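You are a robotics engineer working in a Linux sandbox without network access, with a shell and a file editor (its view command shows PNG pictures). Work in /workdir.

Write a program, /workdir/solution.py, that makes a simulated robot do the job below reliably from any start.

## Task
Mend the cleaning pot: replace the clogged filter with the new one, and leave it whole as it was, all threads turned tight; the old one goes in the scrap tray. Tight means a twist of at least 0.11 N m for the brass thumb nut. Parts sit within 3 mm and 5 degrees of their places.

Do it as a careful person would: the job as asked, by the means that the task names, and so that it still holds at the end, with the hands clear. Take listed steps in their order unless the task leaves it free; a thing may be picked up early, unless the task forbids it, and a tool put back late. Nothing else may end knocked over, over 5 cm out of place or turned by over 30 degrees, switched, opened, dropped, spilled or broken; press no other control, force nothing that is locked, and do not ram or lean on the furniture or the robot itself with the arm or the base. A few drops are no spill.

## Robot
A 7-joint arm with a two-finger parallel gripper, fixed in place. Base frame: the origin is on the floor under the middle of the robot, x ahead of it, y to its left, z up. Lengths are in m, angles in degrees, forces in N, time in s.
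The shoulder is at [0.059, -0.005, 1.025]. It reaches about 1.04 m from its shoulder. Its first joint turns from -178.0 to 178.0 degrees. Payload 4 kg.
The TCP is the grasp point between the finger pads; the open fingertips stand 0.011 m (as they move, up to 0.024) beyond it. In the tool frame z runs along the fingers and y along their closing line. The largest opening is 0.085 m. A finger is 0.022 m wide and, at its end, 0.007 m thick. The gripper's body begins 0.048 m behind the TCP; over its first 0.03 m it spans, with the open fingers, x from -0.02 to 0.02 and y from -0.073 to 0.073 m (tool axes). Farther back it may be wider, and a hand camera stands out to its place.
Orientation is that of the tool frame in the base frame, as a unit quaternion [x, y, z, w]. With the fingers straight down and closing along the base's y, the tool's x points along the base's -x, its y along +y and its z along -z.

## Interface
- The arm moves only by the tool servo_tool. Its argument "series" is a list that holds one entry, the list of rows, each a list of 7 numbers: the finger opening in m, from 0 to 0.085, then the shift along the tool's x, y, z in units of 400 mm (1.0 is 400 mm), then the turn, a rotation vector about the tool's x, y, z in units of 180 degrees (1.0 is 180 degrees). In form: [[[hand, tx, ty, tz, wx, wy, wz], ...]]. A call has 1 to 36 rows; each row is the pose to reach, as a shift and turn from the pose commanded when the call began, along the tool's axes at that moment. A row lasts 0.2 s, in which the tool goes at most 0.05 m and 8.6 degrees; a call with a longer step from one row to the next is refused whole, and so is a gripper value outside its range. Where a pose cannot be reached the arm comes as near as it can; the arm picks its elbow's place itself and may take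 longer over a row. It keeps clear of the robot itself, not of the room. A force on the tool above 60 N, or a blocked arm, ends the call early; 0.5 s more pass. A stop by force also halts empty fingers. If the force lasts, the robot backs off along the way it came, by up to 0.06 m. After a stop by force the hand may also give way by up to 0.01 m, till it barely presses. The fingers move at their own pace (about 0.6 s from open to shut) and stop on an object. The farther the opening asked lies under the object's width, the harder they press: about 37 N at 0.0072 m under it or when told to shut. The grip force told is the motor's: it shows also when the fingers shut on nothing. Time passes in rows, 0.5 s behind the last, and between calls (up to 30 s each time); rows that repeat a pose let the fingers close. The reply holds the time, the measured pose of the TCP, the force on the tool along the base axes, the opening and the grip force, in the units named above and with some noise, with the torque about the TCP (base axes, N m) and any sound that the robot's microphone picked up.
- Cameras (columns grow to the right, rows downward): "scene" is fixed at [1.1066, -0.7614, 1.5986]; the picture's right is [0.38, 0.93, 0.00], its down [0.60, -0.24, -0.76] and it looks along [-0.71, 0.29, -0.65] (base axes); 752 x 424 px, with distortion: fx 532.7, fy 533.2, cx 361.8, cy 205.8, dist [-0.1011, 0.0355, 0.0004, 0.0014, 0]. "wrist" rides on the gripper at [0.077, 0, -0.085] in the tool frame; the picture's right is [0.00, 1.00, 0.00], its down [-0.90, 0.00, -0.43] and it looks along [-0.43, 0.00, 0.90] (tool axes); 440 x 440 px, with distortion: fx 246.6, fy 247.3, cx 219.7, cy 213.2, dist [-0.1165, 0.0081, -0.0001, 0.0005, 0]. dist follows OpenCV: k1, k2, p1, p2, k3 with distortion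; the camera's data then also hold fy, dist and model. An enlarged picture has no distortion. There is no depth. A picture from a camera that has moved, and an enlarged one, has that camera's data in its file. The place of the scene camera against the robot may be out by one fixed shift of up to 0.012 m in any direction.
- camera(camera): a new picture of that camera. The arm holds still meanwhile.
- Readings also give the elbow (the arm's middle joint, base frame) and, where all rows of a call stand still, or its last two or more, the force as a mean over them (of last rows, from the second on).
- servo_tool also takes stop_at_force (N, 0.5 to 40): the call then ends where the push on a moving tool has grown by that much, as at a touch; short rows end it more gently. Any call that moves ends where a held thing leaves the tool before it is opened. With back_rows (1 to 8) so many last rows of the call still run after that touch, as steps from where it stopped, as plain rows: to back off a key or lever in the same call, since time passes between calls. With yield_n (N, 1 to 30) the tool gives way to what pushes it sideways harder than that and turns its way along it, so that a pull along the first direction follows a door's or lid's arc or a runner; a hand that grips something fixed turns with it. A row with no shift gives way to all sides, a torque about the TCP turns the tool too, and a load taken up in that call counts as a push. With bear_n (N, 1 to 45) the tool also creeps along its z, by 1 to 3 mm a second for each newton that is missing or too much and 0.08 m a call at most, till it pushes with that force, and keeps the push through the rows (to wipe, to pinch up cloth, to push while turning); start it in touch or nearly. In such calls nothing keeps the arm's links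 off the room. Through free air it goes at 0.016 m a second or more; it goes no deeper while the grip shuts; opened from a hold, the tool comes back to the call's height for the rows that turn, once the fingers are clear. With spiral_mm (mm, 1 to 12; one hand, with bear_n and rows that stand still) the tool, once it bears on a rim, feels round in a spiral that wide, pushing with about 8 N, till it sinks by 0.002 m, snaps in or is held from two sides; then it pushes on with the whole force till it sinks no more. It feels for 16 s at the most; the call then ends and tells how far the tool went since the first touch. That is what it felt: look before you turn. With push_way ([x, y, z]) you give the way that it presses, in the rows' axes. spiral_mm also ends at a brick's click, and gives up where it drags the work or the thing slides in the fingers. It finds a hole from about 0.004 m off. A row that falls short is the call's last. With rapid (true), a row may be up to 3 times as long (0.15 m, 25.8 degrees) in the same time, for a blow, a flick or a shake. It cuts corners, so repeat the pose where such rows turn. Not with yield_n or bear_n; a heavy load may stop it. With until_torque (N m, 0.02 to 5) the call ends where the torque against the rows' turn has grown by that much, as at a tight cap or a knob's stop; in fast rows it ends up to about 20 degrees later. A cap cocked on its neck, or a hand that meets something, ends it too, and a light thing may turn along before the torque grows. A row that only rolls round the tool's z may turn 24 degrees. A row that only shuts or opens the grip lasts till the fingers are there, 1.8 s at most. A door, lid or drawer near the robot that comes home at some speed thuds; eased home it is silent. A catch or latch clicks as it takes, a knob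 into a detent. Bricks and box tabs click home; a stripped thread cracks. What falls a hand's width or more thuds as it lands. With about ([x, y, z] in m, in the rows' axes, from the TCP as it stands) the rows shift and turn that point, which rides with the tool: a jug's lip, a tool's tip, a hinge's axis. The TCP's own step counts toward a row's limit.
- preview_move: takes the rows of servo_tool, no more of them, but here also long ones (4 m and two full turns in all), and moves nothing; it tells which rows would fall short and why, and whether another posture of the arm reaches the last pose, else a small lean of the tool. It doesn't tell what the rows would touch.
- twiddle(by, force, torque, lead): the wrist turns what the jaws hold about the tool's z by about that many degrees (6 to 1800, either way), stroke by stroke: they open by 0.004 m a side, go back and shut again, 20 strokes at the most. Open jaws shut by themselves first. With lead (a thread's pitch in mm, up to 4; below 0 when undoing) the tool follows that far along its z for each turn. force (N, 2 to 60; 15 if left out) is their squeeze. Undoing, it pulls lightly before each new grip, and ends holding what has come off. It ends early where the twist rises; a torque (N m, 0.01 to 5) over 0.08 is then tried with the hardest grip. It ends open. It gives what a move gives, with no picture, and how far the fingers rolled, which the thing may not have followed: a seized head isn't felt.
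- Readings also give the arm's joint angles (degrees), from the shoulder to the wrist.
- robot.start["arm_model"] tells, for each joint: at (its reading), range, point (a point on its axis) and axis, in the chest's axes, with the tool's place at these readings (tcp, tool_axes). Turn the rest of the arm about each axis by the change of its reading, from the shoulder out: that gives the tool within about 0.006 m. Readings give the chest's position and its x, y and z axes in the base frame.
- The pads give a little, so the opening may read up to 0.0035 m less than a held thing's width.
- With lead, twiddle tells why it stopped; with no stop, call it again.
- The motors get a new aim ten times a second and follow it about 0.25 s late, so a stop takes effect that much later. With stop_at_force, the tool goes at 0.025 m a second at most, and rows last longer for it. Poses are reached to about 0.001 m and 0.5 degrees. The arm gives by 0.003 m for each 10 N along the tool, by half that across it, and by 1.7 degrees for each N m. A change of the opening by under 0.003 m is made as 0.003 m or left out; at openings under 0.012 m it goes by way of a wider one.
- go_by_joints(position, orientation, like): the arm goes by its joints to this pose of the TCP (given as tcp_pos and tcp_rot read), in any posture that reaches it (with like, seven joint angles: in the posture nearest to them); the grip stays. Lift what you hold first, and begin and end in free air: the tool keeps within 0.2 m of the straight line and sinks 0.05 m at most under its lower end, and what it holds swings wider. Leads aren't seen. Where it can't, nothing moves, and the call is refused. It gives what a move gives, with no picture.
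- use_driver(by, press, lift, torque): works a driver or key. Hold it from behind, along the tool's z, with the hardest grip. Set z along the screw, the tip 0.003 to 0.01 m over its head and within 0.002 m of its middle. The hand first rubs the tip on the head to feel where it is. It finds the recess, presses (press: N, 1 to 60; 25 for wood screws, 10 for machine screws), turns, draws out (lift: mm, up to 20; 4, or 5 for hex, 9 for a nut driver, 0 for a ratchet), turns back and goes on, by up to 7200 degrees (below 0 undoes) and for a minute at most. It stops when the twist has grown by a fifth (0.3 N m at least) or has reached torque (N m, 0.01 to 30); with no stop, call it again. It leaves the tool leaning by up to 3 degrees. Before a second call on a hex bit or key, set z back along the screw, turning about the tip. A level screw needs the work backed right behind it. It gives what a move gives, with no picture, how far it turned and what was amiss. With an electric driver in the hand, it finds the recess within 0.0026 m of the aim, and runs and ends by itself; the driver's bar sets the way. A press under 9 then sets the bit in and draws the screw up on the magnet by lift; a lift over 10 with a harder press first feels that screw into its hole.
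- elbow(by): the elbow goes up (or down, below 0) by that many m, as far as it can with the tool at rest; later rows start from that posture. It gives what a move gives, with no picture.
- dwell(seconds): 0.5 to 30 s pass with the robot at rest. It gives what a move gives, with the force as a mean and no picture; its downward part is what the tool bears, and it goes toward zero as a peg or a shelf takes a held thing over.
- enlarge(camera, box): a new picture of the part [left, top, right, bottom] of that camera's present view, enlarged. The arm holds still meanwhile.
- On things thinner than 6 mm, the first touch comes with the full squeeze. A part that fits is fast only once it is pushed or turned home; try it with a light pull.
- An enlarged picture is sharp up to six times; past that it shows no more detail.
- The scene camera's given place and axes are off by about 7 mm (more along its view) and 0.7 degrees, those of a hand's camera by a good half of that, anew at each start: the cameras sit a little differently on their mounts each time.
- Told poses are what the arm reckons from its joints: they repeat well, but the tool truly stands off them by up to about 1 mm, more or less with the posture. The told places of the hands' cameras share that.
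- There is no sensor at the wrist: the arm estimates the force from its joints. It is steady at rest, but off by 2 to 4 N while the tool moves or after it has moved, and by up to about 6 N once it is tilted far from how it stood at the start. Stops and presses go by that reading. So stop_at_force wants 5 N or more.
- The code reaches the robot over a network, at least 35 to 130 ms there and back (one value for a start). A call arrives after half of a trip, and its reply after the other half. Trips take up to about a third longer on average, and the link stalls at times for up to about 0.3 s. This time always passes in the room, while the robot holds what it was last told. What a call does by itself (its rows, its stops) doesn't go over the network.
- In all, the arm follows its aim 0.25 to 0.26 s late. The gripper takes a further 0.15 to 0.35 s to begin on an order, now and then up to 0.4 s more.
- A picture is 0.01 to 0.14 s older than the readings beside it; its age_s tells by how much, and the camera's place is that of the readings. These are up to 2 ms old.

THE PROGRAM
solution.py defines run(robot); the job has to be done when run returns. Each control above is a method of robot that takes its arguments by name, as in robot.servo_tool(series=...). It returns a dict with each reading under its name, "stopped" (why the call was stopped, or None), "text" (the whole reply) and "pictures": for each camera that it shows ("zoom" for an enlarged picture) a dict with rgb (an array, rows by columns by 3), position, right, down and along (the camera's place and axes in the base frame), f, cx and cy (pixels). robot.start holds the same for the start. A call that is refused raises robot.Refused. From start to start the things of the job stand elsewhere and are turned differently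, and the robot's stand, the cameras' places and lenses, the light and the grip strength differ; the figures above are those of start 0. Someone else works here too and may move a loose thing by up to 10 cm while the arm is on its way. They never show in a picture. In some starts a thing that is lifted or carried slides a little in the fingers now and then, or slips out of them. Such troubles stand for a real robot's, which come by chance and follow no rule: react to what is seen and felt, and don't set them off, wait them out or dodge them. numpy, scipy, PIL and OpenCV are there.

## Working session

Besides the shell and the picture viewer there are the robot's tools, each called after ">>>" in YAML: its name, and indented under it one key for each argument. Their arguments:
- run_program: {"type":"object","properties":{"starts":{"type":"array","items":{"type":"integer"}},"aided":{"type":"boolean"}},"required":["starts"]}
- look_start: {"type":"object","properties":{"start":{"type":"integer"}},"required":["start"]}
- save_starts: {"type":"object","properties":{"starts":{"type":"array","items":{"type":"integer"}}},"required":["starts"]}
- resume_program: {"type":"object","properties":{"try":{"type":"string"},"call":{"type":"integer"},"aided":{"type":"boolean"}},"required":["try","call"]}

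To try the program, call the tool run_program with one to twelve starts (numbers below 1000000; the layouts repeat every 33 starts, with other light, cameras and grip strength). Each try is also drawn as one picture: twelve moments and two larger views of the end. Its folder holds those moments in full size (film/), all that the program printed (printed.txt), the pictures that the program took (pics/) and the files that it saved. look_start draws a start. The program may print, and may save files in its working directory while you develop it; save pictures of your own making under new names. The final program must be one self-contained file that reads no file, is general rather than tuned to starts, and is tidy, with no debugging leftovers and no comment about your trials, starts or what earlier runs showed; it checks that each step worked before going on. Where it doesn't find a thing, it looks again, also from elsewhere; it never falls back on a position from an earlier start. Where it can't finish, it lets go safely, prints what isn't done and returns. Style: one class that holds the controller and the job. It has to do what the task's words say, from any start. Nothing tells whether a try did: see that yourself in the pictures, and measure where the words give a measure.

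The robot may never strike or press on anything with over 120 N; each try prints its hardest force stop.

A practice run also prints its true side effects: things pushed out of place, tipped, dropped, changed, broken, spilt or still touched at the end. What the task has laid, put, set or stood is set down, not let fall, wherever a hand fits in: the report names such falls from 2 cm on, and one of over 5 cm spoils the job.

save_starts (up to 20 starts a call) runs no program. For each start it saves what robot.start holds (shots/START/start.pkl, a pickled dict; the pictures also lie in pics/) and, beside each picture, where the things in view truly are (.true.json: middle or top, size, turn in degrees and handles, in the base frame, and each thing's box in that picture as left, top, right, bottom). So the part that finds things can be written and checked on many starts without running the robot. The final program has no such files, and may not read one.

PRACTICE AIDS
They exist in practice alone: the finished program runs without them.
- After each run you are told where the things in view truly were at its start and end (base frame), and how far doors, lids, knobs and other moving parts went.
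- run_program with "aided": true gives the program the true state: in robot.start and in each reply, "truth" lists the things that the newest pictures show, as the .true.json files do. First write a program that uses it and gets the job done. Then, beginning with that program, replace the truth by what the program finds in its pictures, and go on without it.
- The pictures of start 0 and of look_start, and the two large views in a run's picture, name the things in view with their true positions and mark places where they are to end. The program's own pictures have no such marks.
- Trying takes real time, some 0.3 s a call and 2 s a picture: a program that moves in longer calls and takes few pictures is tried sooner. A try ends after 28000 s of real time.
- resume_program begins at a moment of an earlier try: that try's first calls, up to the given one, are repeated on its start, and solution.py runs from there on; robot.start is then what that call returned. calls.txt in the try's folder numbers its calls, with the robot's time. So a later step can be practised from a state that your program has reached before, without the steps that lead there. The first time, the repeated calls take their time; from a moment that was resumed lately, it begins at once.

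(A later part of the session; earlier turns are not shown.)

>>> run_program:
  starts: [123,124,125,126,127,128,129,130,131,132,133,134]

```text
start 123: the program ran to its end; ended at 659 s after 265 calls; force stops 0; side effects: none; picture: runs/057_start123/film.png
truly, at the start (base frame, m): cleaning pot middle [0.293, -0.491, 0.803], turned -163.0 degrees; new filter middle [0.423, -0.548, 0.753], turned -111.0 degrees; blue filter guard middle [0.29, -0.492, 0.843], turned -163.0 degrees; brass thumb nut middle [0.29, -0.492, 0.866], turned -163.0 degrees; clogged filter middle [0.29, -0.492, 0.841], turned -163.0 degrees; scrap tray top [0.115, -0.491, 0.744], turned 167.0 degrees
truly, at the end (base frame, m): cleaning pot middle [0.293, -0.491, 0.803], turned -164.0 degrees; new filter middle [0.289, -0.492, 0.841], turned -120.0 degrees; blue filter guard middle [0.289, -0.492, 0.843], turned -166.0 degrees; brass thumb nut middle [0.289, -0.492, 0.866], turned -15.0 degrees; clogged filter middle [0.116, -0.494, 0.757], turned 178.0 degrees; scrap tray top [0.115, -0.491, 0.744], turned 167.0 degrees; scrap tray middle [0.115, -0.491, 0.749], turned 167.0 degrees
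The pot is mended and the clogged filter lies in the scrap tray.

start 124: the program ran to its end; ended at 701 s after 271 calls; force stops 0; side effects: none; picture: runs/057_start124/film.png
truly, at the start (base frame, m): cleaning pot middle [0.368, -0.624, 0.803], turned -146.0 degrees; new filter middle [0.437, -0.471, 0.753], turned -93.0 degrees; blue filter guard middle [0.365, -0.626, 0.843], turned -146.0 degrees; brass thumb nut middle [0.365, -0.626, 0.866], turned -146.0 degrees; scrap tray top [0.111, -0.447, 0.744], turned -167.0 degrees; scrap tray middle [0.111, -0.447, 0.749], turned -167.0 degrees
truly, at the end (base frame, m): cleaning pot middle [0.368, -0.624, 0.803], turned -146.0 degrees; new filter middle [0.365, -0.627, 0.841], turned 164.0 degrees; blue filter guard middle [0.364, -0.627, 0.843], turned -146.0 degrees; brass thumb nut middle [0.365, -0.626, 0.866], turned -160.0 degrees; clogged filter middle [0.116, -0.451, 0.757], turned -165.0 degrees; scrap tray top [0.111, -0.447, 0.744], turned -167.0 degrees; scrap tray middle [0.111, -0.447, 0.749], turned -167.0 degrees
Setback (fit the new filter): the new filter is no longer where it was
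The pot is mended and the clogged filter lies in the scrap tray.

start 125: the program ran to its end; ended at 759 s after 314 calls; force stops 0; side effects: none; picture: runs/057_start125/film.png
truly, at the start (base frame, m): cleaning pot middle [0.311, -0.598, 0.803], turned 177.0 degrees; new filter middle [0.438, -0.543, 0.753], turned -78.0 degrees; blue filter guard middle [0.307, -0.597, 0.843], turned 177.0 degrees; brass thumb nut middle [0.307, -0.597, 0.866], turned 177.0 degrees; clogged filter middle [0.307, -0.597, 0.841], turned 177.0 degrees; scrap tray top [0.12, -0.525, 0.744], turned -168.0 degrees; scrap tray middle [0.12, -0.525, 0.749], turned -168.0 degrees
truly, at the end (base frame, m): cleaning pot middle [0.309, -0.6, 0.803], turned 171.0 degrees; new filter middle [0.306, -0.599, 0.841], turned -97.0 degrees; blue filter guard middle [0.305, -0.599, 0.843], turned -48.0 degrees; brass thumb nut middle [0.306, -0.599, 0.866], turned 146.0 degrees; clogged filter middle [0.111, -0.521, 0.757], turned 159.0 degrees; scrap tray top [0.12, -0.525, 0.744], turned -168.0 degrees; scrap tray middle [0.12, -0.525, 0.749], turned -168.0 degrees
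Setback (fit the guard): the guard is no longer where it was
The pot is mended and the clogged filter lies in the scrap tray.

start 126: the program ran to its end; ended at 718 s after 276 calls; force stops 0; side effects: none; picture: runs/057_start126/film.png
truly, at the start (base frame, m): cleaning pot middle [0.36, -0.574, 0.803], turned 168.0 degrees; new filter middle [0.453, -0.477, 0.753], turned -79.0 degrees; blue filter guard middle [0.356, -0.574, 0.843], turned 168.0 degrees; brass thumb nut middle [0.356, -0.574, 0.866], turned 168.0 degrees; scrap tray top [0.184, -0.457, 0.744], turned -164.0 degrees; scrap tray middle [0.184, -0.457, 0.749], turned -164.0 degrees
truly, at the end (base frame, m): cleaning pot middle [0.359, -0.575, 0.803], turned 167.0 degrees; new filter middle [0.356, -0.575, 0.841], turned -104.0 degrees; blue filter guard middle [0.356, -0.574, 0.843], turned 168.0 degrees; brass thumb nut middle [0.356, -0.574, 0.866], turned -11.0 degrees; clogged filter middle [0.187, -0.455, 0.757], turned 156.0 degrees; scrap tray top [0.184, -0.457, 0.744], turned -164.0 degrees; scrap tray middle [0.184, -0.457, 0.749], turned -164.0 degrees
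Setback (fit the new filter): the new filter is no longer where it was
The pot is mended and the clogged filter lies in the scrap tray.

start 127: the program ran to its end; ended at 694 s after 251 calls; force stops 0; side effects: none; picture: runs/057_start127/film.png
truly, at the start (base frame, m): cleaning pot middle [0.391, -0.568, 0.803], turned 172.0 degrees; new filter middle [0.522, -0.644, 0.753], turned -122.0 degrees; blue filter guard middle [0.388, -0.568, 0.843], turned 172.0 degrees; brass thumb nut middle [0.388, -0.568, 0.866], turned 172.0 degrees; scrap tray top [0.221, -0.597, 0.744], turned 177.0 degrees; scrap tray middle [0.221, -0.597, 0.749], turned 177.0 degrees
truly, at the end (base frame, m): cleaning pot middle [0.391, -0.568, 0.803], turned 172.0 degrees; new filter middle [0.387, -0.568, 0.841], turned -113.0 degrees; blue filter guard middle [0.388, -0.568, 0.843], turned 170.0 degrees; brass thumb nut middle [0.388, -0.568, 0.866], turned 143.0 degrees; clogged filter middle [0.214, -0.594, 0.757], turned 156.0 degrees; scrap tray top [0.221, -0.597, 0.744], turned 177.0 degrees; scrap tray middle [0.221, -0.597, 0.749], turned 177.0 degrees
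The pot is mended and the clogged filter lies in the scrap tray.

start 128: the program ran to its end; ended at 667 s after 252 calls; force stops 0; side effects: none; picture: runs/057_start128/film.png
truly, at the start (base frame, m): cleaning pot middle [0.29, -0.651, 0.803], turned -95.0 degrees; new filter middle [0.492, -0.545, 0.753], turned -110.0 degrees; blue filter guard middle [0.289, -0.654, 0.843], turned -95.0 degrees; brass thumb nut middle [0.289, -0.654, 0.866], turned -95.0 degrees; scrap tray top [0.182, -0.496, 0.744], turned -168.0 degrees; scrap tray middle [0.182, -0.496, 0.749], turned -168.0 degrees
truly, at the end (base frame, m): cleaning pot middle [0.29, -0.651, 0.803], turned -95.0 degrees; new filter middle [0.289, -0.654, 0.841], turned -145.0 degrees; blue filter guard middle [0.289, -0.654, 0.843], turned -95.0 degrees; brass thumb nut middle [0.289, -0.654, 0.866], turned -107.0 degrees; clogged filter middle [0.173, -0.492, 0.757], turned -101.0 degrees; scrap tray top [0.182, -0.496, 0.744], turned -168.0 degrees; scrap tray middle [0.182, -0.496, 0.749], turned -168.0 degrees
The pot is mended and the clogged filter lies in the scrap tray.

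start 129: the program ran to its end; ended at 676 s after 251 calls; force stops 0; side effects: none; picture: runs/057_start129/film.png
truly, at the start (base frame, m): cleaning pot middle [0.26, -0.46, 0.803], turned 167.0 degrees; new filter middle [0.41, -0.535, 0.753], turned -86.0 degrees; blue filter guard middle [0.257, -0.459, 0.843], turned 167.0 degrees; brass thumb nut middle [0.257, -0.459, 0.866], turned 167.0 degrees; clogged filter middle [0.257, -0.459, 0.841], turned 167.0 degrees; scrap tray top [0.114, -0.538, 0.744], turned 166.0 degrees; scrap tray middle [0.114, -0.538, 0.749], turned 166.0 degrees
truly, at the end (base frame, m): cleaning pot middle [0.259, -0.46, 0.803], turned 174.0 degrees; new filter middle [0.255, -0.459, 0.841], turned -98.0 degrees; blue filter guard middle [0.255, -0.459, 0.843], turned 174.0 degrees; brass thumb nut middle [0.256, -0.459, 0.866], turned 136.0 degrees; clogged filter middle [0.109, -0.534, 0.757], turned 156.0 degrees; scrap tray top [0.114, -0.538, 0.744], turned 166.0 degrees; scrap tray middle [0.114, -0.538, 0.749], turned 166.0 degrees
The pot is mended and the clogged filter lies in the scrap tray.

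start 130: the program ran to its end; ended at 682 s after 270 calls; force stops 0; side effects: none; picture: runs/057_start130/film.png
truly, at the start (base frame, m): cleaning pot middle [0.289, -0.521, 0.803], turned -157.0 degrees; new filter middle [0.417, -0.543, 0.753], turned -102.0 degrees; blue filter guard middle [0.285, -0.523, 0.843], turned -157.0 degrees; brass thumb nut middle [0.285, -0.523, 0.866], turned -157.0 degrees; scrap tray top [0.122, -0.519, 0.744], turned -173.0 degrees; scrap tray middle [0.122, -0.519, 0.749], turned -173.0 degrees
truly, at the end (base frame, m): cleaning pot middle [0.29, -0.52, 0.803], turned -159.0 degrees; new filter middle [0.287, -0.521, 0.841], turned -113.0 degrees; blue filter guard middle [0.287, -0.521, 0.843], turned -159.0 degrees; brass thumb nut middle [0.287, -0.521, 0.866], turned -10.0 degrees; clogged filter middle [0.114, -0.515, 0.757], turned -175.0 degrees; scrap tray top [0.122, -0.519, 0.744], turned -173.0 degrees; scrap tray middle [0.122, -0.519, 0.749], turned -173.0 degrees
The pot is mended and the clogged filter lies in the scrap tray.

start 131: the program ran to its end; ended at 689 s after 266 calls; force stops 0; side effects: none; picture: runs/057_start131/film.png
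truly, at the start (base frame, m): cleaning pot middle [0.301, -0.59, 0.803], turned -163.0 degrees; new filter middle [0.328, -0.698, 0.753], turned -98.0 degrees; blue filter guard middle [0.298, -0.591, 0.843], turned -163.0 degrees; brass thumb nut middle [0.298, -0.591, 0.866], turned -163.0 degrees; clogged filter middle [0.298, -0.591, 0.841], turned -163.0 degrees; scrap tray top [0.025, -0.644, 0.744], turned -172.0 degrees
truly, at the end (base frame, m): cleaning pot middle [0.302, -0.59, 0.803], turned -163.0 degrees; new filter middle [0.298, -0.591, 0.841], turned -104.0 degrees; blue filter guard middle [0.298, -0.591, 0.843], turned 107.0 degrees; brass thumb nut middle [0.299, -0.591, 0.866], turned 165.0 degrees; clogged filter middle [0.015, -0.64, 0.757], turned 171.0 degrees; scrap tray top [0.025, -0.644, 0.744], turned -172.0 degrees; scrap tray middle [0.025, -0.644, 0.749], turned -172.0 degrees
Setback (fit the guard): the guard is no longer where it was
The pot is mended and the clogged filter lies in the scrap tray.

start 132: the program ran to its end; ended at 705 s after 280 calls; force stops 0; side effects: none; picture: runs/057_start132/film.png
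truly, at the start (base frame, m): cleaning pot middle [0.335, -0.637, 0.803], turned -129.0 degrees; new filter middle [0.464, -0.644, 0.753], turned -75.0 degrees; blue filter guard middle [0.333, -0.64, 0.843], turned -129.0 degrees; brass thumb nut middle [0.333, -0.64, 0.866], turned -129.0 degrees; scrap tray top [0.171, -0.611, 0.744], turned 172.0 degrees
truly, at the end (base frame, m): cleaning pot middle [0.336, -0.637, 0.803], turned -131.0 degrees; new filter middle [0.334, -0.64, 0.841], turned -68.0 degrees; blue filter guard middle [0.334, -0.64, 0.843], turned -132.0 degrees; brass thumb nut middle [0.334, -0.64, 0.866], turned -162.0 degrees; clogged filter middle [0.164, -0.605, 0.757], turned -142.0 degrees; scrap tray top [0.171, -0.611, 0.744], turned 172.0 degrees; scrap tray middle [0.171, -0.611, 0.749], turned 172.0 degrees
Setback (fit the new filter): the new filter is not on its seat
The pot is mended and the clogged filter lies in the scrap tray.

start 133: the program ran to its end; ended at 686 s after 263 calls; force stops 0; side effects: none; picture: runs/057_start133/film.png
truly, at the start (base frame, m): cleaning pot middle [0.29, -0.44, 0.803], turned -173.0 degrees; new filter middle [0.401, -0.489, 0.753], turned -83.0 degrees; blue filter guard middle [0.287, -0.44, 0.843], turned -173.0 degrees; brass thumb nut middle [0.287, -0.44, 0.866], turned -173.0 degrees; scrap tray top [0.121, -0.494, 0.744], turned -178.0 degrees; scrap tray middle [0.121, -0.494, 0.749], turned -178.0 degrees
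truly, at the end (base frame, m): cleaning pot middle [0.29, -0.439, 0.803], turned -173.0 degrees; new filter middle [0.287, -0.44, 0.841], turned -94.0 degrees; blue filter guard middle [0.287, -0.44, 0.843], turned -171.0 degrees; brass thumb nut middle [0.286, -0.44, 0.866], turned 171.0 degrees; clogged filter middle [0.113, -0.49, 0.757], turned 168.0 degrees; scrap tray top [0.121, -0.494, 0.744], turned -178.0 degrees; scrap tray middle [0.121, -0.494, 0.749], turned -178.0 degrees
The pot is mended and the clogged filter lies in the scrap tray.

start 134: the program ran to its end; ended at 686 s after 270 calls; force stops 0; side effects: none; picture: runs/057_start134/film.png
truly, at the start (base frame, m): cleaning pot middle [0.374, -0.55, 0.803], turned -175.0 degrees; new filter middle [0.378, -0.633, 0.753], turned -79.0 degrees; blue filter guard middle [0.371, -0.55, 0.843], turned -175.0 degrees; brass thumb nut middle [0.371, -0.55, 0.866], turned -175.0 degrees; clogged filter middle [0.371, -0.55, 0.841], turned -175.0 degrees; scrap tray top [0.093, -0.604, 0.744], turned 169.0 degrees
truly, at the end (base frame, m): cleaning pot middle [0.375, -0.551, 0.803], turned -178.0 degrees; new filter middle [0.371, -0.552, 0.841], turned -78.0 degrees; blue filter guard middle [0.371, -0.551, 0.843], turned -176.0 degrees; brass thumb nut middle [0.371, -0.551, 0.866], turned 160.0 degrees; clogged filter middle [0.085, -0.608, 0.757], turned 159.0 degrees; scrap tray top [0.093, -0.604, 0.744], turned 169.0 degrees; scrap tray middle [0.093, -0.604, 0.749], turned 169.0 degrees
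The pot is mended and the clogged filter lies in the scrap tray.
```

View /workdir/runs/057_start132/film.png

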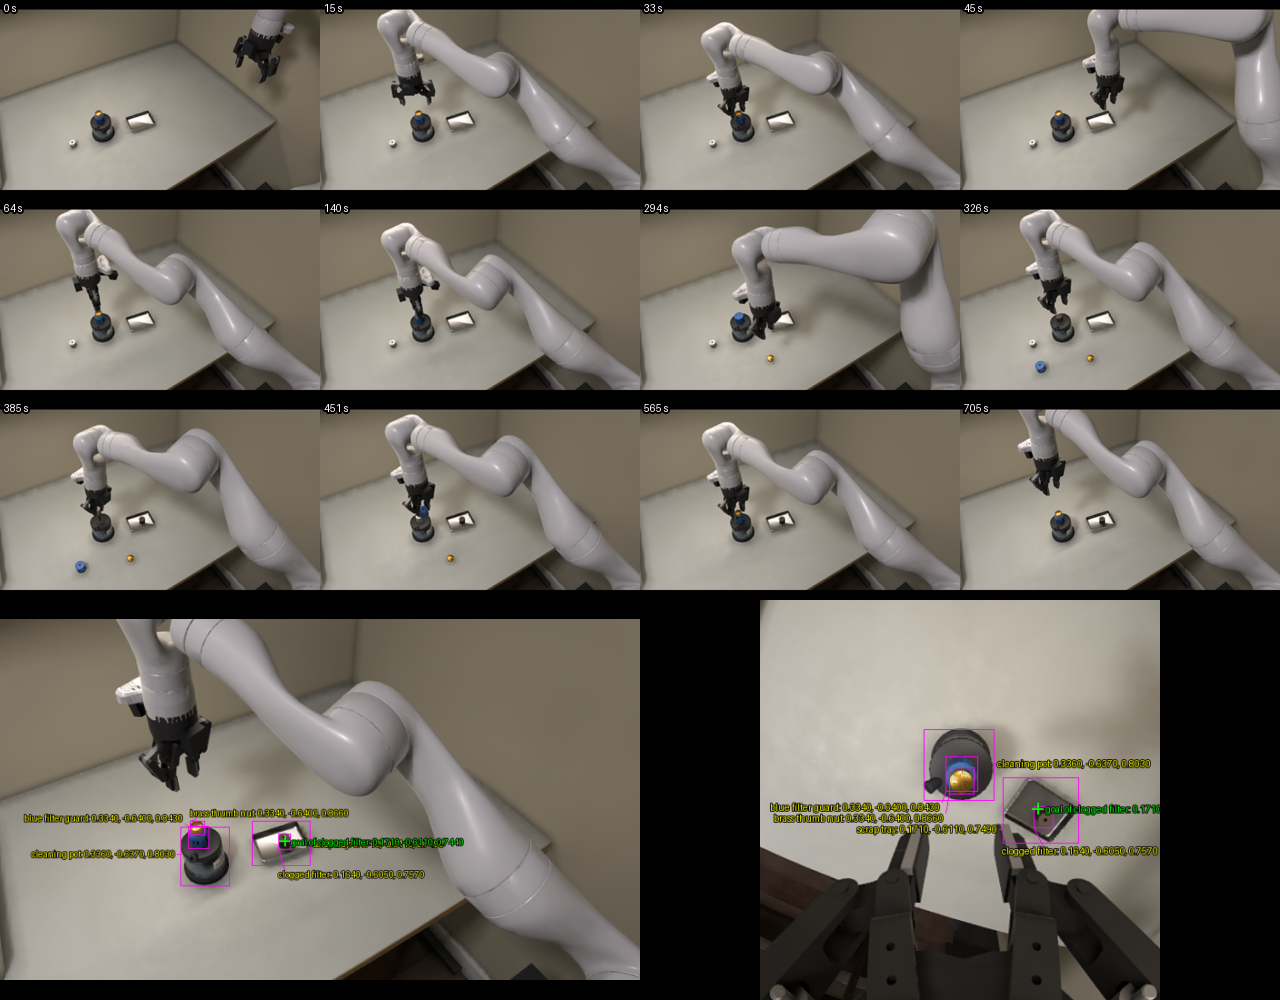

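```bash
cd /workdir && cat dev/v3.py; ls runs/057_start132/pics | grep png | tr '\n' ' '; echo; sed -n 150,215p runs/057_start132/calls.txt | tr '\n' ';'
```

```text
import sys, glob, os, numpy as np, cv2
run, lo, hi = sys.argv[1], int(sys.argv[2]), int(sys.argv[3]); out = sys.argv[4] if len(sys.argv) > 4 else 'pics/s3.png'
fs = [f for f in sorted(glob.glob(f'runs/{run}/pics/*_zoom.png')) if lo <= int(os.path.basename(f)[:3]) <= hi]
ims = []
for f in fs:
    im = cv2.imread(f)
    if im.shape[1] > 500: continue
    im = cv2.resize(im, (300, 300), interpolation=cv2.INTER_AREA)
    cv2.putText(im, os.path.basename(f)[:3], (5, 18), 0, 0.6, (0, 0, 255), 2); ims.append(im)
while len(ims) % 5: ims.append(np.zeros_like(ims[0]))
cv2.imwrite(out, np.vstack([np.hstack(ims[k:k + 5]) for k in range(0, len(ims), 5)])); print(len(ims))
000_scene.png 000_wrist.png 001_scene.png 005_zoom.png 008_zoom.png 013_zoom.png 017_zoom.png 025_zoom.png 029_zoom.png 030_scene.png 035_zoom.png 036_scene.png 037_zoom.png 038_zoom.png 039_zoom.png 043_zoom.png 047_zoom.png 049_zoom.png 051_zoom.png 056_zoom.png 063_zoom.png 068_zoom.png 074_zoom.png 078_zoom.png 085_scene.png 087_wrist.png 089_zoom.png 100_zoom.png 102_zoom.png 107_zoom.png 113_scene.png 115_wrist.png 117_zoom.png 128_zoom.png 130_zoom.png 135_zoom.png 145_zoom.png 148_zoom.png 158_zoom.png 162_zoom.png 167_zoom.png 174_zoom.png 184_zoom.png 186_zoom.png 193_zoom.png 201_zoom.png 212_zoom.png 216_zoom.png 221_zoom.png 231_zoom.png 239_zoom.png 243_zoom.png 247_zoom.png 253_zoom.png 262_zoom.png 269_zoom.png 273_zoom.png 276_zoom.png 283_zoom.png 291_zoom.png 297_zoom.png 300_zoom.png 302_zoom.png 
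150 377.3 s servo_tool;151 378.9 s servo_tool;152 380.8 s servo_tool;153 381.8 s servo_tool;154 382.9 s dwell;155 382.9 s enlarge;156 384.0 s servo_tool;157 384.8 s servo_tool;158 386.4 s servo_tool;159 389.7 s servo_tool;160 395.4 s servo_tool;161 396.8 s servo_tool;162 398.0 s servo_tool;163 399.0 s dwell;164 399.1 s enlarge;165 400.2 s dwell;166 400.3 s enlarge;167 401.3 s servo_tool;168 402.4 s servo_tool;169 403.4 s servo_tool;170 405.6 s servo_tool;171 406.6 s dwell;172 406.7 s enlarge;173 407.5 s servo_tool;174 409.0 s servo_tool;175 410.6 s servo_tool;176 411.3 s servo_tool;177 412.3 s servo_tool;178 413.2 s servo_tool;179 414.3 s dwell;180 414.4 s enlarge;181 415.4 s servo_tool;182 416.2 s servo_tool;183 417.0 s servo_tool;184 417.7 s servo_tool;185 422.7 s servo_tool;186 424.1 s servo_tool;187 425.4 s servo_tool;188 426.6 s servo_tool;189 427.7 s dwell;190 427.7 s enlarge;191 428.8 s servo_tool;192 430.5 s servo_tool;193 431.5 s dwell;194 431.6 s enlarge;195 436.3 s servo_tool;196 438.0 s servo_tool;197 440.2 s servo_tool;198 441.2 s dwell;199 441.3 s enlarge;200 442.1 s servo_tool;201 442.9 s servo_tool;202 443.6 s servo_tool;203 445.5 s servo_tool;204 447.0 s servo_tool;205 449.0 s servo_tool;206 449.9 s servo_tool;207 451.0 s dwell;208 451.1 s enlarge;209 452.2 s servo_tool;210 453.9 s servo_tool;211 454.7 s servo_tool;212 455.4 s servo_tool;213 457.0 s servo_tool;214 462.1 s servo_tool;215 463.2 s dwell;
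```

```bash
cd /workdir && mkdir -p pics && python dev/v3.py 057_start132 158 247 pics/s132.png
```

```text
15
```

View /workdir/pics/s132.png

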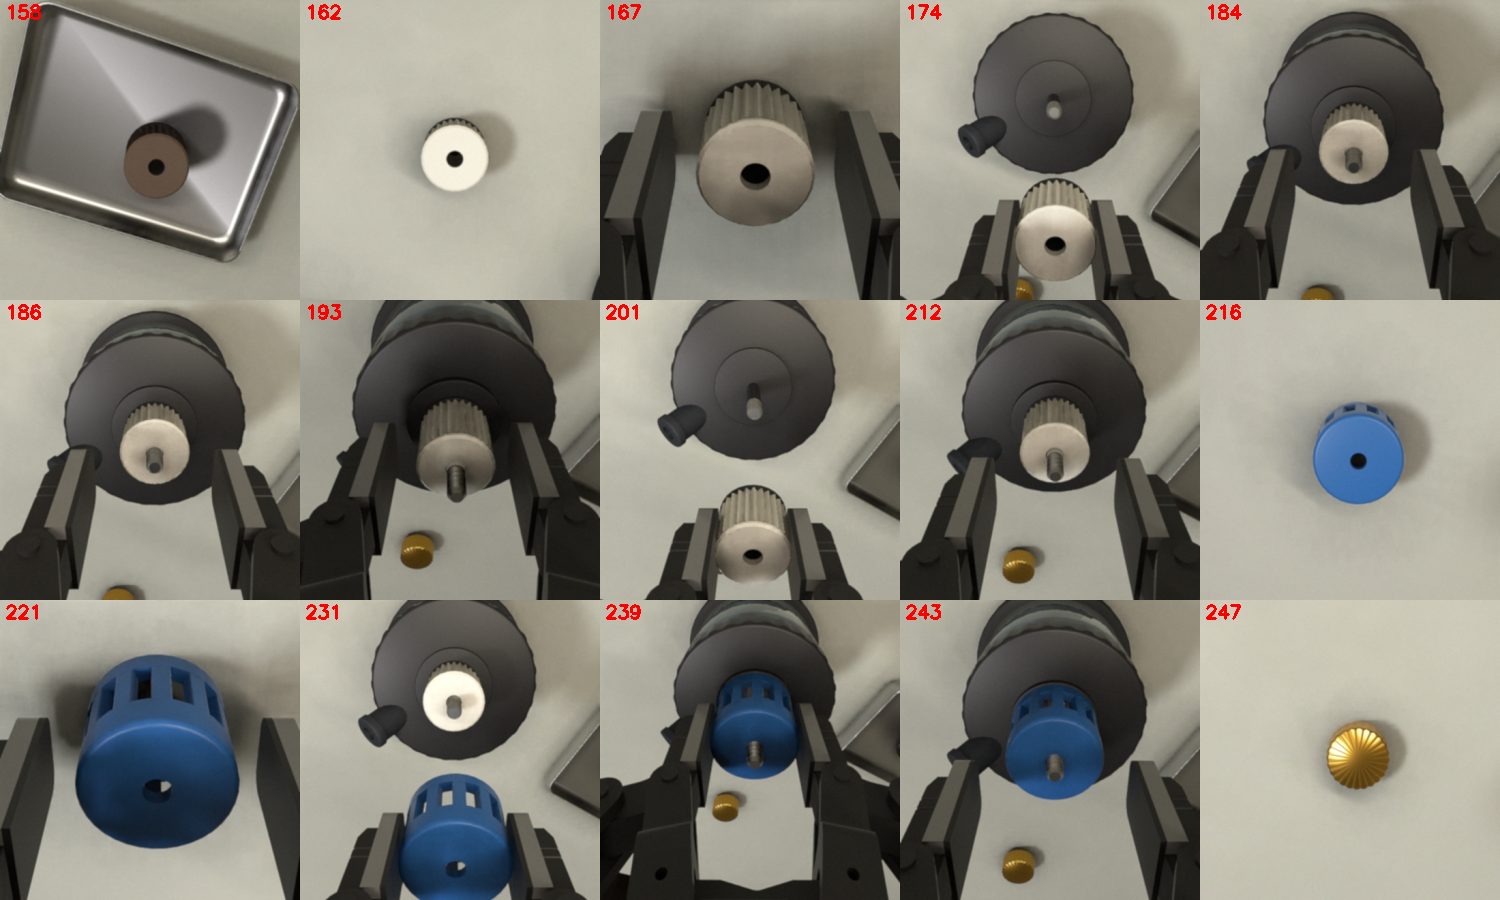

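>>> run_program:
  starts: [135,136,137,138,139,140,141,142,143,144,145,146]

```text
start 135: the program ran to its end; ended at 674 s after 256 calls; force stops 0; side effects: none; picture: runs/058_start135/film.png
truly, at the start (base frame, m): cleaning pot middle [0.156, -0.368, 0.803], turned 131.0 degrees; new filter middle [0.311, -0.539, 0.753], turned -97.0 degrees; blue filter guard middle [0.153, -0.366, 0.843], turned 131.0 degrees; brass thumb nut middle [0.153, -0.366, 0.866], turned 131.0 degrees; clogged filter middle [0.153, -0.366, 0.841], turned 131.0 degrees; scrap tray top [0.021, -0.528, 0.744], turned -174.0 degrees
truly, at the end (base frame, m): cleaning pot middle [0.156, -0.368, 0.803], turned 137.0 degrees; new filter middle [0.153, -0.366, 0.841], turned -108.0 degrees; blue filter guard middle [0.153, -0.366, 0.843], turned 137.0 degrees; brass thumb nut middle [0.153, -0.366, 0.866], turned 98.0 degrees; clogged filter middle [0.014, -0.525, 0.757], turned 118.0 degrees; scrap tray top [0.021, -0.528, 0.744], turned -174.0 degrees; scrap tray middle [0.021, -0.528, 0.749], turned -174.0 degrees
The pot is mended and the clogged filter lies in the scrap tray.

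start 136: the program ran to its end; ended at 682 s after 246 calls; force stops 0; side effects: none; picture: runs/058_start136/film.png
truly, at the start (base frame, m): cleaning pot middle [0.28, -0.663, 0.803], turned 164.0 degrees; new filter middle [0.375, -0.584, 0.753], turned -92.0 degrees; blue filter guard middle [0.276, -0.662, 0.843], turned 164.0 degrees; brass thumb nut middle [0.276, -0.662, 0.866], turned 164.0 degrees; clogged filter middle [0.276, -0.662, 0.841], turned 164.0 degrees; scrap tray top [0.068, -0.587, 0.744], turned -168.0 degrees; scrap tray middle [0.068, -0.587, 0.749], turned -168.0 degrees
truly, at the end (base frame, m): cleaning pot middle [0.279, -0.663, 0.803], turned 165.0 degrees; new filter middle [0.276, -0.663, 0.841], turned -103.0 degrees; blue filter guard middle [0.276, -0.662, 0.843], turned 152.0 degrees; brass thumb nut middle [0.276, -0.662, 0.866], turned 137.0 degrees; clogged filter middle [0.071, -0.59, 0.757], turned 148.0 degrees; scrap tray top [0.068, -0.587, 0.744], turned -168.0 degrees; scrap tray middle [0.068, -0.587, 0.749], turned -168.0 degrees
The pot is mended and the clogged filter lies in the scrap tray.

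start 137: the program ran to its end; ended at 717 s after 269 calls; force stops 0; side effects: none; picture: runs/058_start137/film.png
truly, at the start (base frame, m): cleaning pot middle [0.154, -0.651, 0.803], turned 149.0 degrees; new filter middle [0.344, -0.641, 0.753], turned -99.0 degrees; blue filter guard middle [0.151, -0.65, 0.843], turned 149.0 degrees; brass thumb nut middle [0.151, -0.65, 0.866], turned 149.0 degrees; clogged filter middle [0.151, -0.65, 0.841], turned 149.0 degrees
truly, at the end (base frame, m): cleaning pot middle [0.154, -0.652, 0.803], turned 148.0 degrees; new filter middle [0.151, -0.65, 0.841], turned -117.0 degrees; blue filter guard middle [0.151, -0.65, 0.843], turned 51.0 degrees; brass thumb nut middle [0.151, -0.65, 0.866], turned 121.0 degrees; clogged filter middle [0.009, -0.636, 0.757], turned 135.0 degrees; scrap tray top [0.015, -0.638, 0.744], turned -180.0 degrees; scrap tray middle [0.015, -0.638, 0.749], turned -180.0 degrees
Setback (fit the guard): the guard is no longer where it was
The pot is mended and the clogged filter lies in the scrap tray.

start 138: the program ran to its end; ended at 727 s after 283 calls; force stops 0; side effects: none; picture: runs/058_start138/film.png
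truly, at the start (base frame, m): cleaning pot middle [0.282, -0.546, 0.803], turned 180.0 degrees; new filter middle [0.429, -0.655, 0.753], turned -95.0 degrees; blue filter guard middle [0.279, -0.546, 0.843], turned 180.0 degrees; brass thumb nut middle [0.279, -0.546, 0.866], turned 180.0 degrees; scrap tray top [0.12, -0.596, 0.744], turned -174.0 degrees; scrap tray middle [0.12, -0.596, 0.749], turned -174.0 degrees
truly, at the end (base frame, m): cleaning pot middle [0.281, -0.545, 0.803], turned -172.0 degrees; new filter middle [0.278, -0.546, 0.841], turned -104.0 degrees; blue filter guard middle [0.277, -0.546, 0.843], turned -173.0 degrees; brass thumb nut middle [0.278, -0.546, 0.866], turned 139.0 degrees; clogged filter middle [0.111, -0.591, 0.757], turned 169.0 degrees; scrap tray top [0.12, -0.596, 0.744], turned -174.0 degrees; scrap tray middle [0.12, -0.596, 0.749], turned -174.0 degrees
Setback (screw the thumb nut tight): the thumb nut is no longer where it was
The pot is mended and the clogged filter lies in the scrap tray.

start 139: the program ran to its end; ended at 678 s after 268 calls; force stops 0; side effects: none; picture: runs/058_start139/film.png
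truly, at the start (base frame, m): cleaning pot middle [0.174, -0.594, 0.803], turned -159.0 degrees; new filter middle [0.317, -0.643, 0.753], turned -70.0 degrees; blue filter guard middle [0.17, -0.596, 0.843], turned -159.0 degrees; brass thumb nut middle [0.17, -0.596, 0.866], turned -159.0 degrees; clogged filter middle [0.17, -0.596, 0.841], turned -159.0 degrees; scrap tray top [0.01, -0.62, 0.744], turned 161.0 degrees; scrap tray middle [0.01, -0.62, 0.749], turned 161.0 degrees
truly, at the end (base frame, m): cleaning pot middle [0.173, -0.595, 0.803], turned -159.0 degrees; new filter middle [0.17, -0.596, 0.841], turned -81.0 degrees; blue filter guard middle [0.17, -0.596, 0.843], turned -158.0 degrees; brass thumb nut middle [0.17, -0.596, 0.866], turned -175.0 degrees; clogged filter middle [0.004, -0.614, 0.757], turned -174.0 degrees; scrap tray top [0.01, -0.62, 0.744], turned 161.0 degrees; scrap tray middle [0.01, -0.62, 0.749], turned 161.0 degrees
The pot is mended and the clogged filter lies in the scrap tray.

start 140: the program ran to its end; ended at 714 s after 251 calls; force stops 0; side effects: none; picture: runs/058_start140/film.png
truly, at the start (base frame, m): cleaning pot middle [0.293, -0.647, 0.803], turned 134.0 degrees; new filter middle [0.433, -0.565, 0.753], turned -61.0 degrees; blue filter guard middle [0.291, -0.644, 0.843], turned 134.0 degrees; brass thumb nut middle [0.291, -0.644, 0.866], turned 134.0 degrees; scrap tray top [0.141, -0.555, 0.744], turned 163.0 degrees; scrap tray middle [0.141, -0.555, 0.749], turned 163.0 degrees
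truly, at the end (base frame, m): cleaning pot middle [0.293, -0.647, 0.803], turned 134.0 degrees; new filter middle [0.29, -0.644, 0.841], turned -73.0 degrees; blue filter guard middle [0.29, -0.644, 0.843], turned 125.0 degrees; brass thumb nut middle [0.291, -0.644, 0.866], turned 103.0 degrees; clogged filter middle [0.143, -0.558, 0.757], turned 123.0 degrees; scrap tray top [0.141, -0.555, 0.744], turned 163.0 degrees; scrap tray middle [0.141, -0.555, 0.749], turned 163.0 degrees
The pot is mended and the clogged filter lies in the scrap tray.

start 141: the program ran to its end; ended at 679 s after 250 calls; force stops 0; side effects: none; picture: runs/058_start141/film.png
truly, at the start (base frame, m): cleaning pot middle [0.329, -0.62, 0.803], turned 120.0 degrees; new filter middle [0.454, -0.554, 0.753], turned -98.0 degrees; blue filter guard middle [0.327, -0.617, 0.843], turned 120.0 degrees; brass thumb nut middle [0.327, -0.617, 0.866], turned 120.0 degrees; clogged filter middle [0.327, -0.617, 0.841], turned 120.0 degrees; scrap tray top [0.162, -0.504, 0.744], turned 162.0 degrees; scrap tray middle [0.162, -0.504, 0.749], turned 162.0 degrees
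truly, at the end (base frame, m): cleaning pot middle [0.33, -0.62, 0.803], turned 119.0 degrees; new filter middle [0.328, -0.617, 0.841], turned -109.0 degrees; blue filter guard middle [0.328, -0.617, 0.843], turned 120.0 degrees; brass thumb nut middle [0.328, -0.617, 0.866], turned 98.0 degrees; clogged filter middle [0.166, -0.502, 0.757], turned 108.0 degrees; scrap tray top [0.162, -0.504, 0.744], turned 162.0 degrees; scrap tray middle [0.162, -0.504, 0.749], turned 162.0 degrees
The pot is mended and the clogged filter lies in the scrap tray.

start 142: the program ran to its end; ended at 726 s after 304 calls; force stops 0; side effects: none; picture: runs/058_start142/film.png
truly, at the start (base frame, m): cleaning pot middle [0.332, -0.445, 0.803], turned -177.0 degrees; new filter middle [0.354, -0.588, 0.753], turned -95.0 degrees; blue filter guard middle [0.329, -0.445, 0.843], turned -177.0 degrees; brass thumb nut middle [0.329, -0.445, 0.866], turned -177.0 degrees; clogged filter middle [0.329, -0.445, 0.841], turned -177.0 degrees; scrap tray top [0.063, -0.543, 0.744], turned -160.0 degrees; scrap tray middle [0.063, -0.543, 0.749], turned -160.0 degrees
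truly, at the end (base frame, m): cleaning pot middle [0.333, -0.444, 0.803], turned -179.0 degrees; new filter middle [0.33, -0.444, 0.841], turned -94.0 degrees; blue filter guard middle [0.33, -0.444, 0.843], turned -179.0 degrees; brass thumb nut middle [0.33, -0.444, 0.866], turned -18.0 degrees; clogged filter middle [0.068, -0.546, 0.757], turned 151.0 degrees; scrap tray top [0.063, -0.543, 0.744], turned -160.0 degrees; scrap tray middle [0.063, -0.543, 0.749], turned -160.0 degrees
Setback (put the clogged filter in the scrap tray): the clogged filter slipped out of the fingers
The pot is mended and the clogged filter lies in the scrap tray.

start 143: the program ran to its end; ended at 766 s after 288 calls; force stops 0; side effects: none; picture: runs/058_start143/film.png
truly, at the start (base frame, m): cleaning pot middle [0.248, -0.598, 0.803], turned -107.0 degrees; new filter middle [0.369, -0.529, 0.753], turned -102.0 degrees; blue filter guard middle [0.247, -0.602, 0.843], turned -107.0 degrees; brass thumb nut middle [0.247, -0.602, 0.866], turned -107.0 degrees; scrap tray top [0.061, -0.537, 0.744], turned -161.0 degrees
truly, at the end (base frame, m): cleaning pot middle [0.247, -0.599, 0.803], turned -102.0 degrees; new filter middle [0.246, -0.603, 0.841], turned -112.0 degrees; blue filter guard middle [0.246, -0.602, 0.843], turned -103.0 degrees; brass thumb nut middle [0.247, -0.602, 0.866], turned -166.0 degrees; clogged filter middle [0.063, -0.54, 0.757], turned -120.0 degrees; scrap tray top [0.061, -0.537, 0.744], turned -161.0 degrees; scrap tray middle [0.061, -0.537, 0.749], turned -161.0 degrees
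Setback (take the thumb nut off): the thumb nut slipped out of the fingers
Setback (take the thumb nut off): the thumb nut slipped out of the fingers
The pot is mended and the clogged filter lies in the scrap tray.

start 144: the program ran to its end; ended at 672 s after 262 calls; force stops 0; side effects: none; picture: runs/058_start144/film.png
truly, at the start (base frame, m): cleaning pot middle [0.164, -0.42, 0.803], turned 119.0 degrees; new filter middle [0.335, -0.557, 0.753], turned -98.0 degrees; blue filter guard middle [0.163, -0.417, 0.843], turned 119.0 degrees; brass thumb nut middle [0.163, -0.417, 0.866], turned 119.0 degrees; clogged filter middle [0.163, -0.417, 0.841], turned 119.0 degrees; scrap tray top [0.021, -0.493, 0.744], turned 178.0 degrees; scrap tray middle [0.021, -0.493, 0.749], turned 178.0 degrees
truly, at the end (base frame, m): cleaning pot middle [0.165, -0.419, 0.803], turned 129.0 degrees; new filter middle [0.163, -0.417, 0.841], turned -112.0 degrees; blue filter guard middle [0.163, -0.417, 0.843], turned 118.0 degrees; brass thumb nut middle [0.163, -0.417, 0.866], turned 97.0 degrees; clogged filter middle [0.015, -0.49, 0.757], turned 111.0 degrees; scrap tray top [0.021, -0.493, 0.744], turned 178.0 degrees; scrap tray middle [0.021, -0.493, 0.749], turned 178.0 degrees
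The pot is mended and the clogged filter lies in the scrap tray.

start 145: the program ran to its end; ended at 725 s after 268 calls; force stops 0; side effects: none; picture: runs/058_start145/film.png
truly, at the start (base frame, m): cleaning pot middle [0.288, -0.536, 0.803], turned 168.0 degrees; new filter middle [0.382, -0.539, 0.753], turned -89.0 degrees; blue filter guard middle [0.285, -0.536, 0.843], turned 168.0 degrees; brass thumb nut middle [0.285, -0.536, 0.866], turned 168.0 degrees; scrap tray top [0.068, -0.503, 0.744], turned 178.0 degrees; scrap tray middle [0.068, -0.503, 0.749], turned 178.0 degrees
truly, at the end (base frame, m): cleaning pot middle [0.287, -0.536, 0.803], turned 174.0 degrees; new filter middle [0.284, -0.536, 0.841], turned -158.0 degrees; blue filter guard middle [0.284, -0.536, 0.843], turned 174.0 degrees; brass thumb nut middle [0.284, -0.535, 0.866], turned -14.0 degrees; clogged filter middle [0.06, -0.507, 0.757], turned 152.0 degrees; scrap tray top [0.068, -0.503, 0.744], turned 178.0 degrees; scrap tray middle [0.068, -0.503, 0.749], turned 178.0 degrees
The pot is mended and the clogged filter lies in the scrap tray.

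start 146: the program ran to its end; ended at 661 s after 259 calls; force stops 0; side effects: none; picture: runs/058_start146/film.png
truly, at the start (base frame, m): cleaning pot middle [0.299, -0.556, 0.803], turned -175.0 degrees; new filter middle [0.417, -0.568, 0.753], turned -59.0 degrees; blue filter guard middle [0.295, -0.556, 0.843], turned -175.0 degrees; brass thumb nut middle [0.295, -0.556, 0.866], turned -175.0 degrees; clogged filter middle [0.295, -0.556, 0.841], turned -175.0 degrees; scrap tray top [0.146, -0.551, 0.744], turned -149.0 degrees
truly, at the end (base frame, m): cleaning pot middle [0.3, -0.555, 0.803], turned -175.0 degrees; new filter middle [0.297, -0.556, 0.841], turned -84.0 degrees; blue filter guard middle [0.297, -0.556, 0.843], turned -174.0 degrees; brass thumb nut middle [0.297, -0.556, 0.866], turned -15.0 degrees; clogged filter middle [0.149, -0.548, 0.757], turned 171.0 degrees; scrap tray top [0.146, -0.551, 0.744], turned -149.0 degrees; scrap tray middle [0.146, -0.551, 0.749], turned -149.0 degrees
The pot is mended and the clogged filter lies in the scrap tray.
```

```bash
cd /workdir && cmp src/main.py solution.py && for d in runs/05[678]_start*; do cmp -s $d/solution.py solution.py || echo differs $d; done; echo same; grep -nE "open\(|truth|pickle|imwrite|\.save\(" solution.py; grep -h Setback runs/05[678]_start*/printed.txt | sort | uniq -c; python dev/v3.py 058_start143 70 150 pics/s143.png
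```

```text
same
      5 Setback (fit the guard): the guard is no longer where it was
      2 Setback (fit the new filter): the new filter is no longer where it was
      1 Setback (fit the new filter): the new filter is not on its seat
      1 Setback (put the clogged filter in the scrap tray): the clogged filter slipped out of the fingers
      1 Setback (screw the thumb nut tight): the thumb nut is no longer where it was
      1 Setback (screw the thumb nut tight): the thumb nut slipped out of the fingers
      2 Setback (take the thumb nut off): the thumb nut slipped out of the fingers
10
```

View /workdir/pics/s143.png

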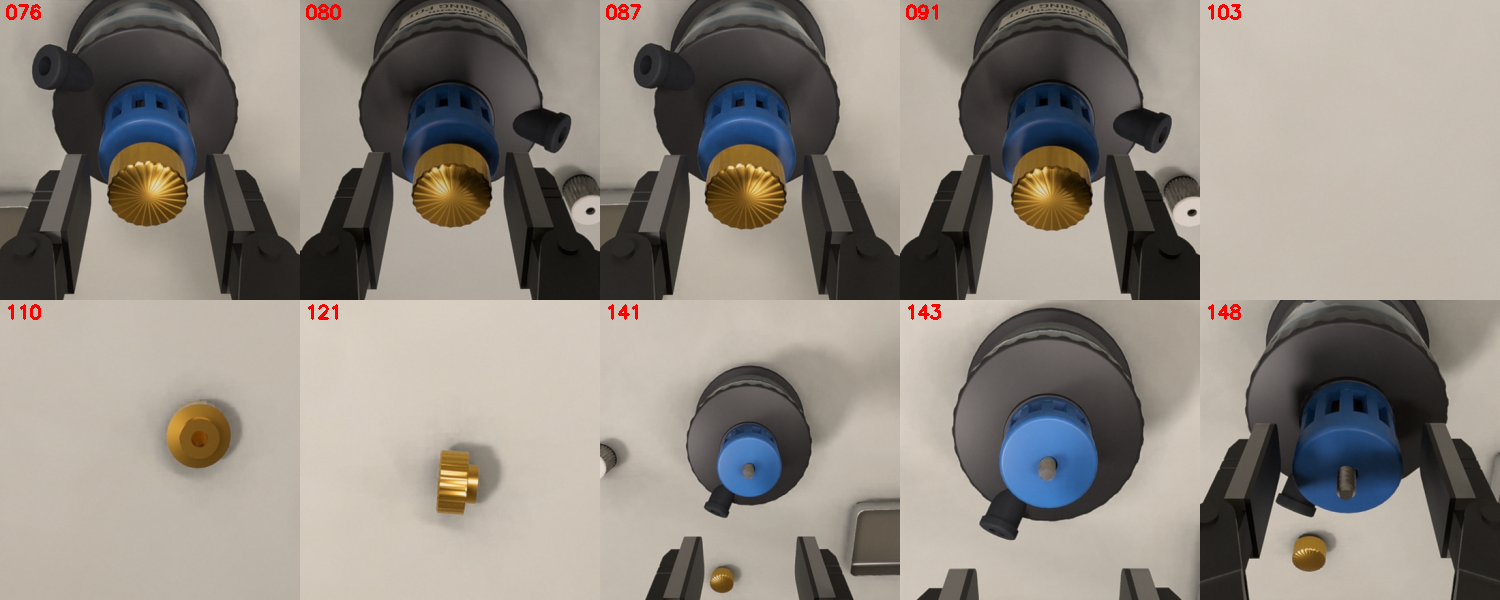

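View /workdir/runs/058_start143/film.png

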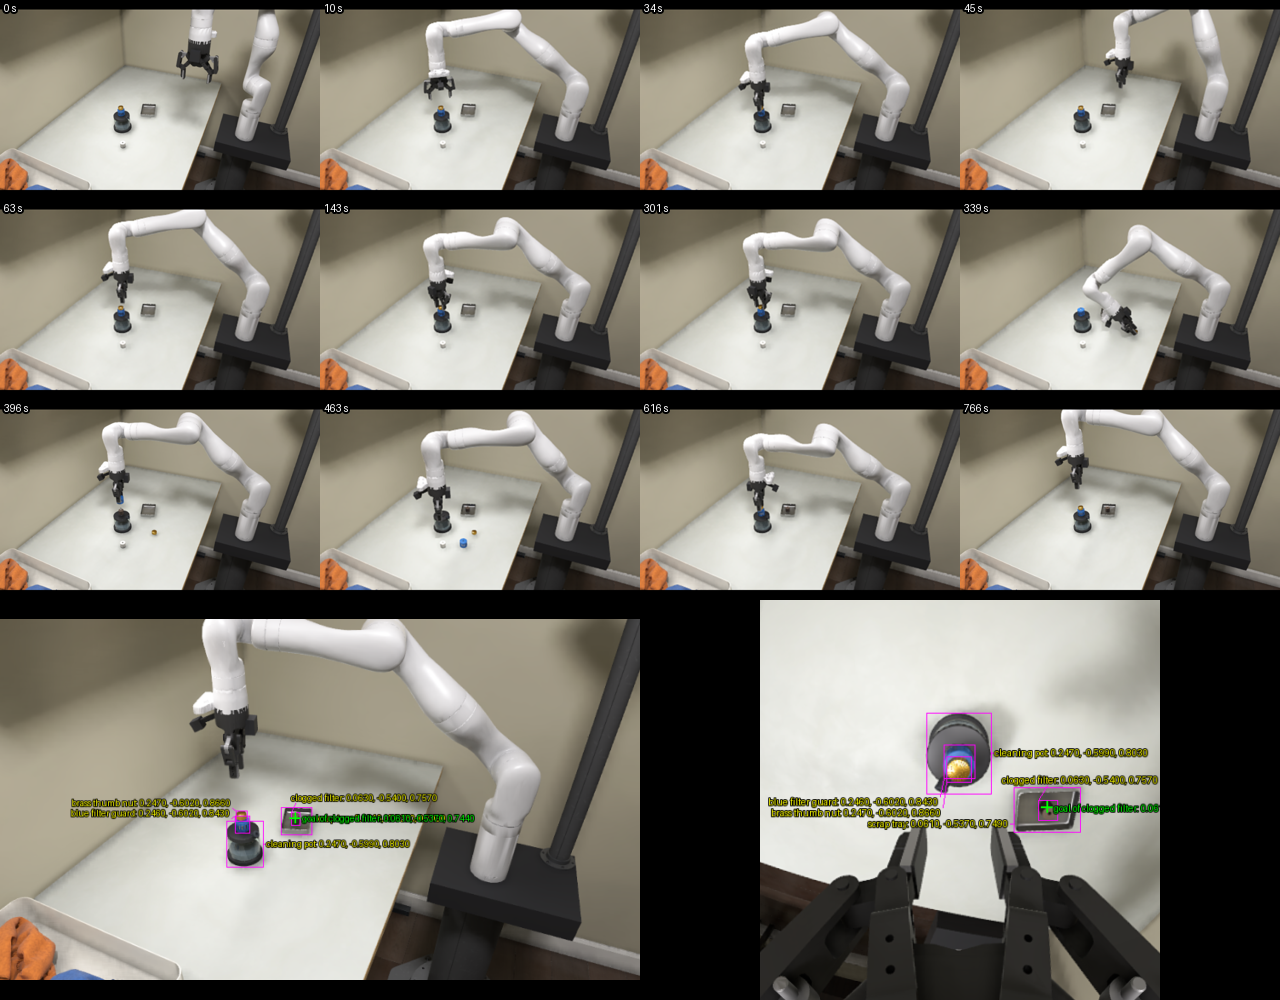

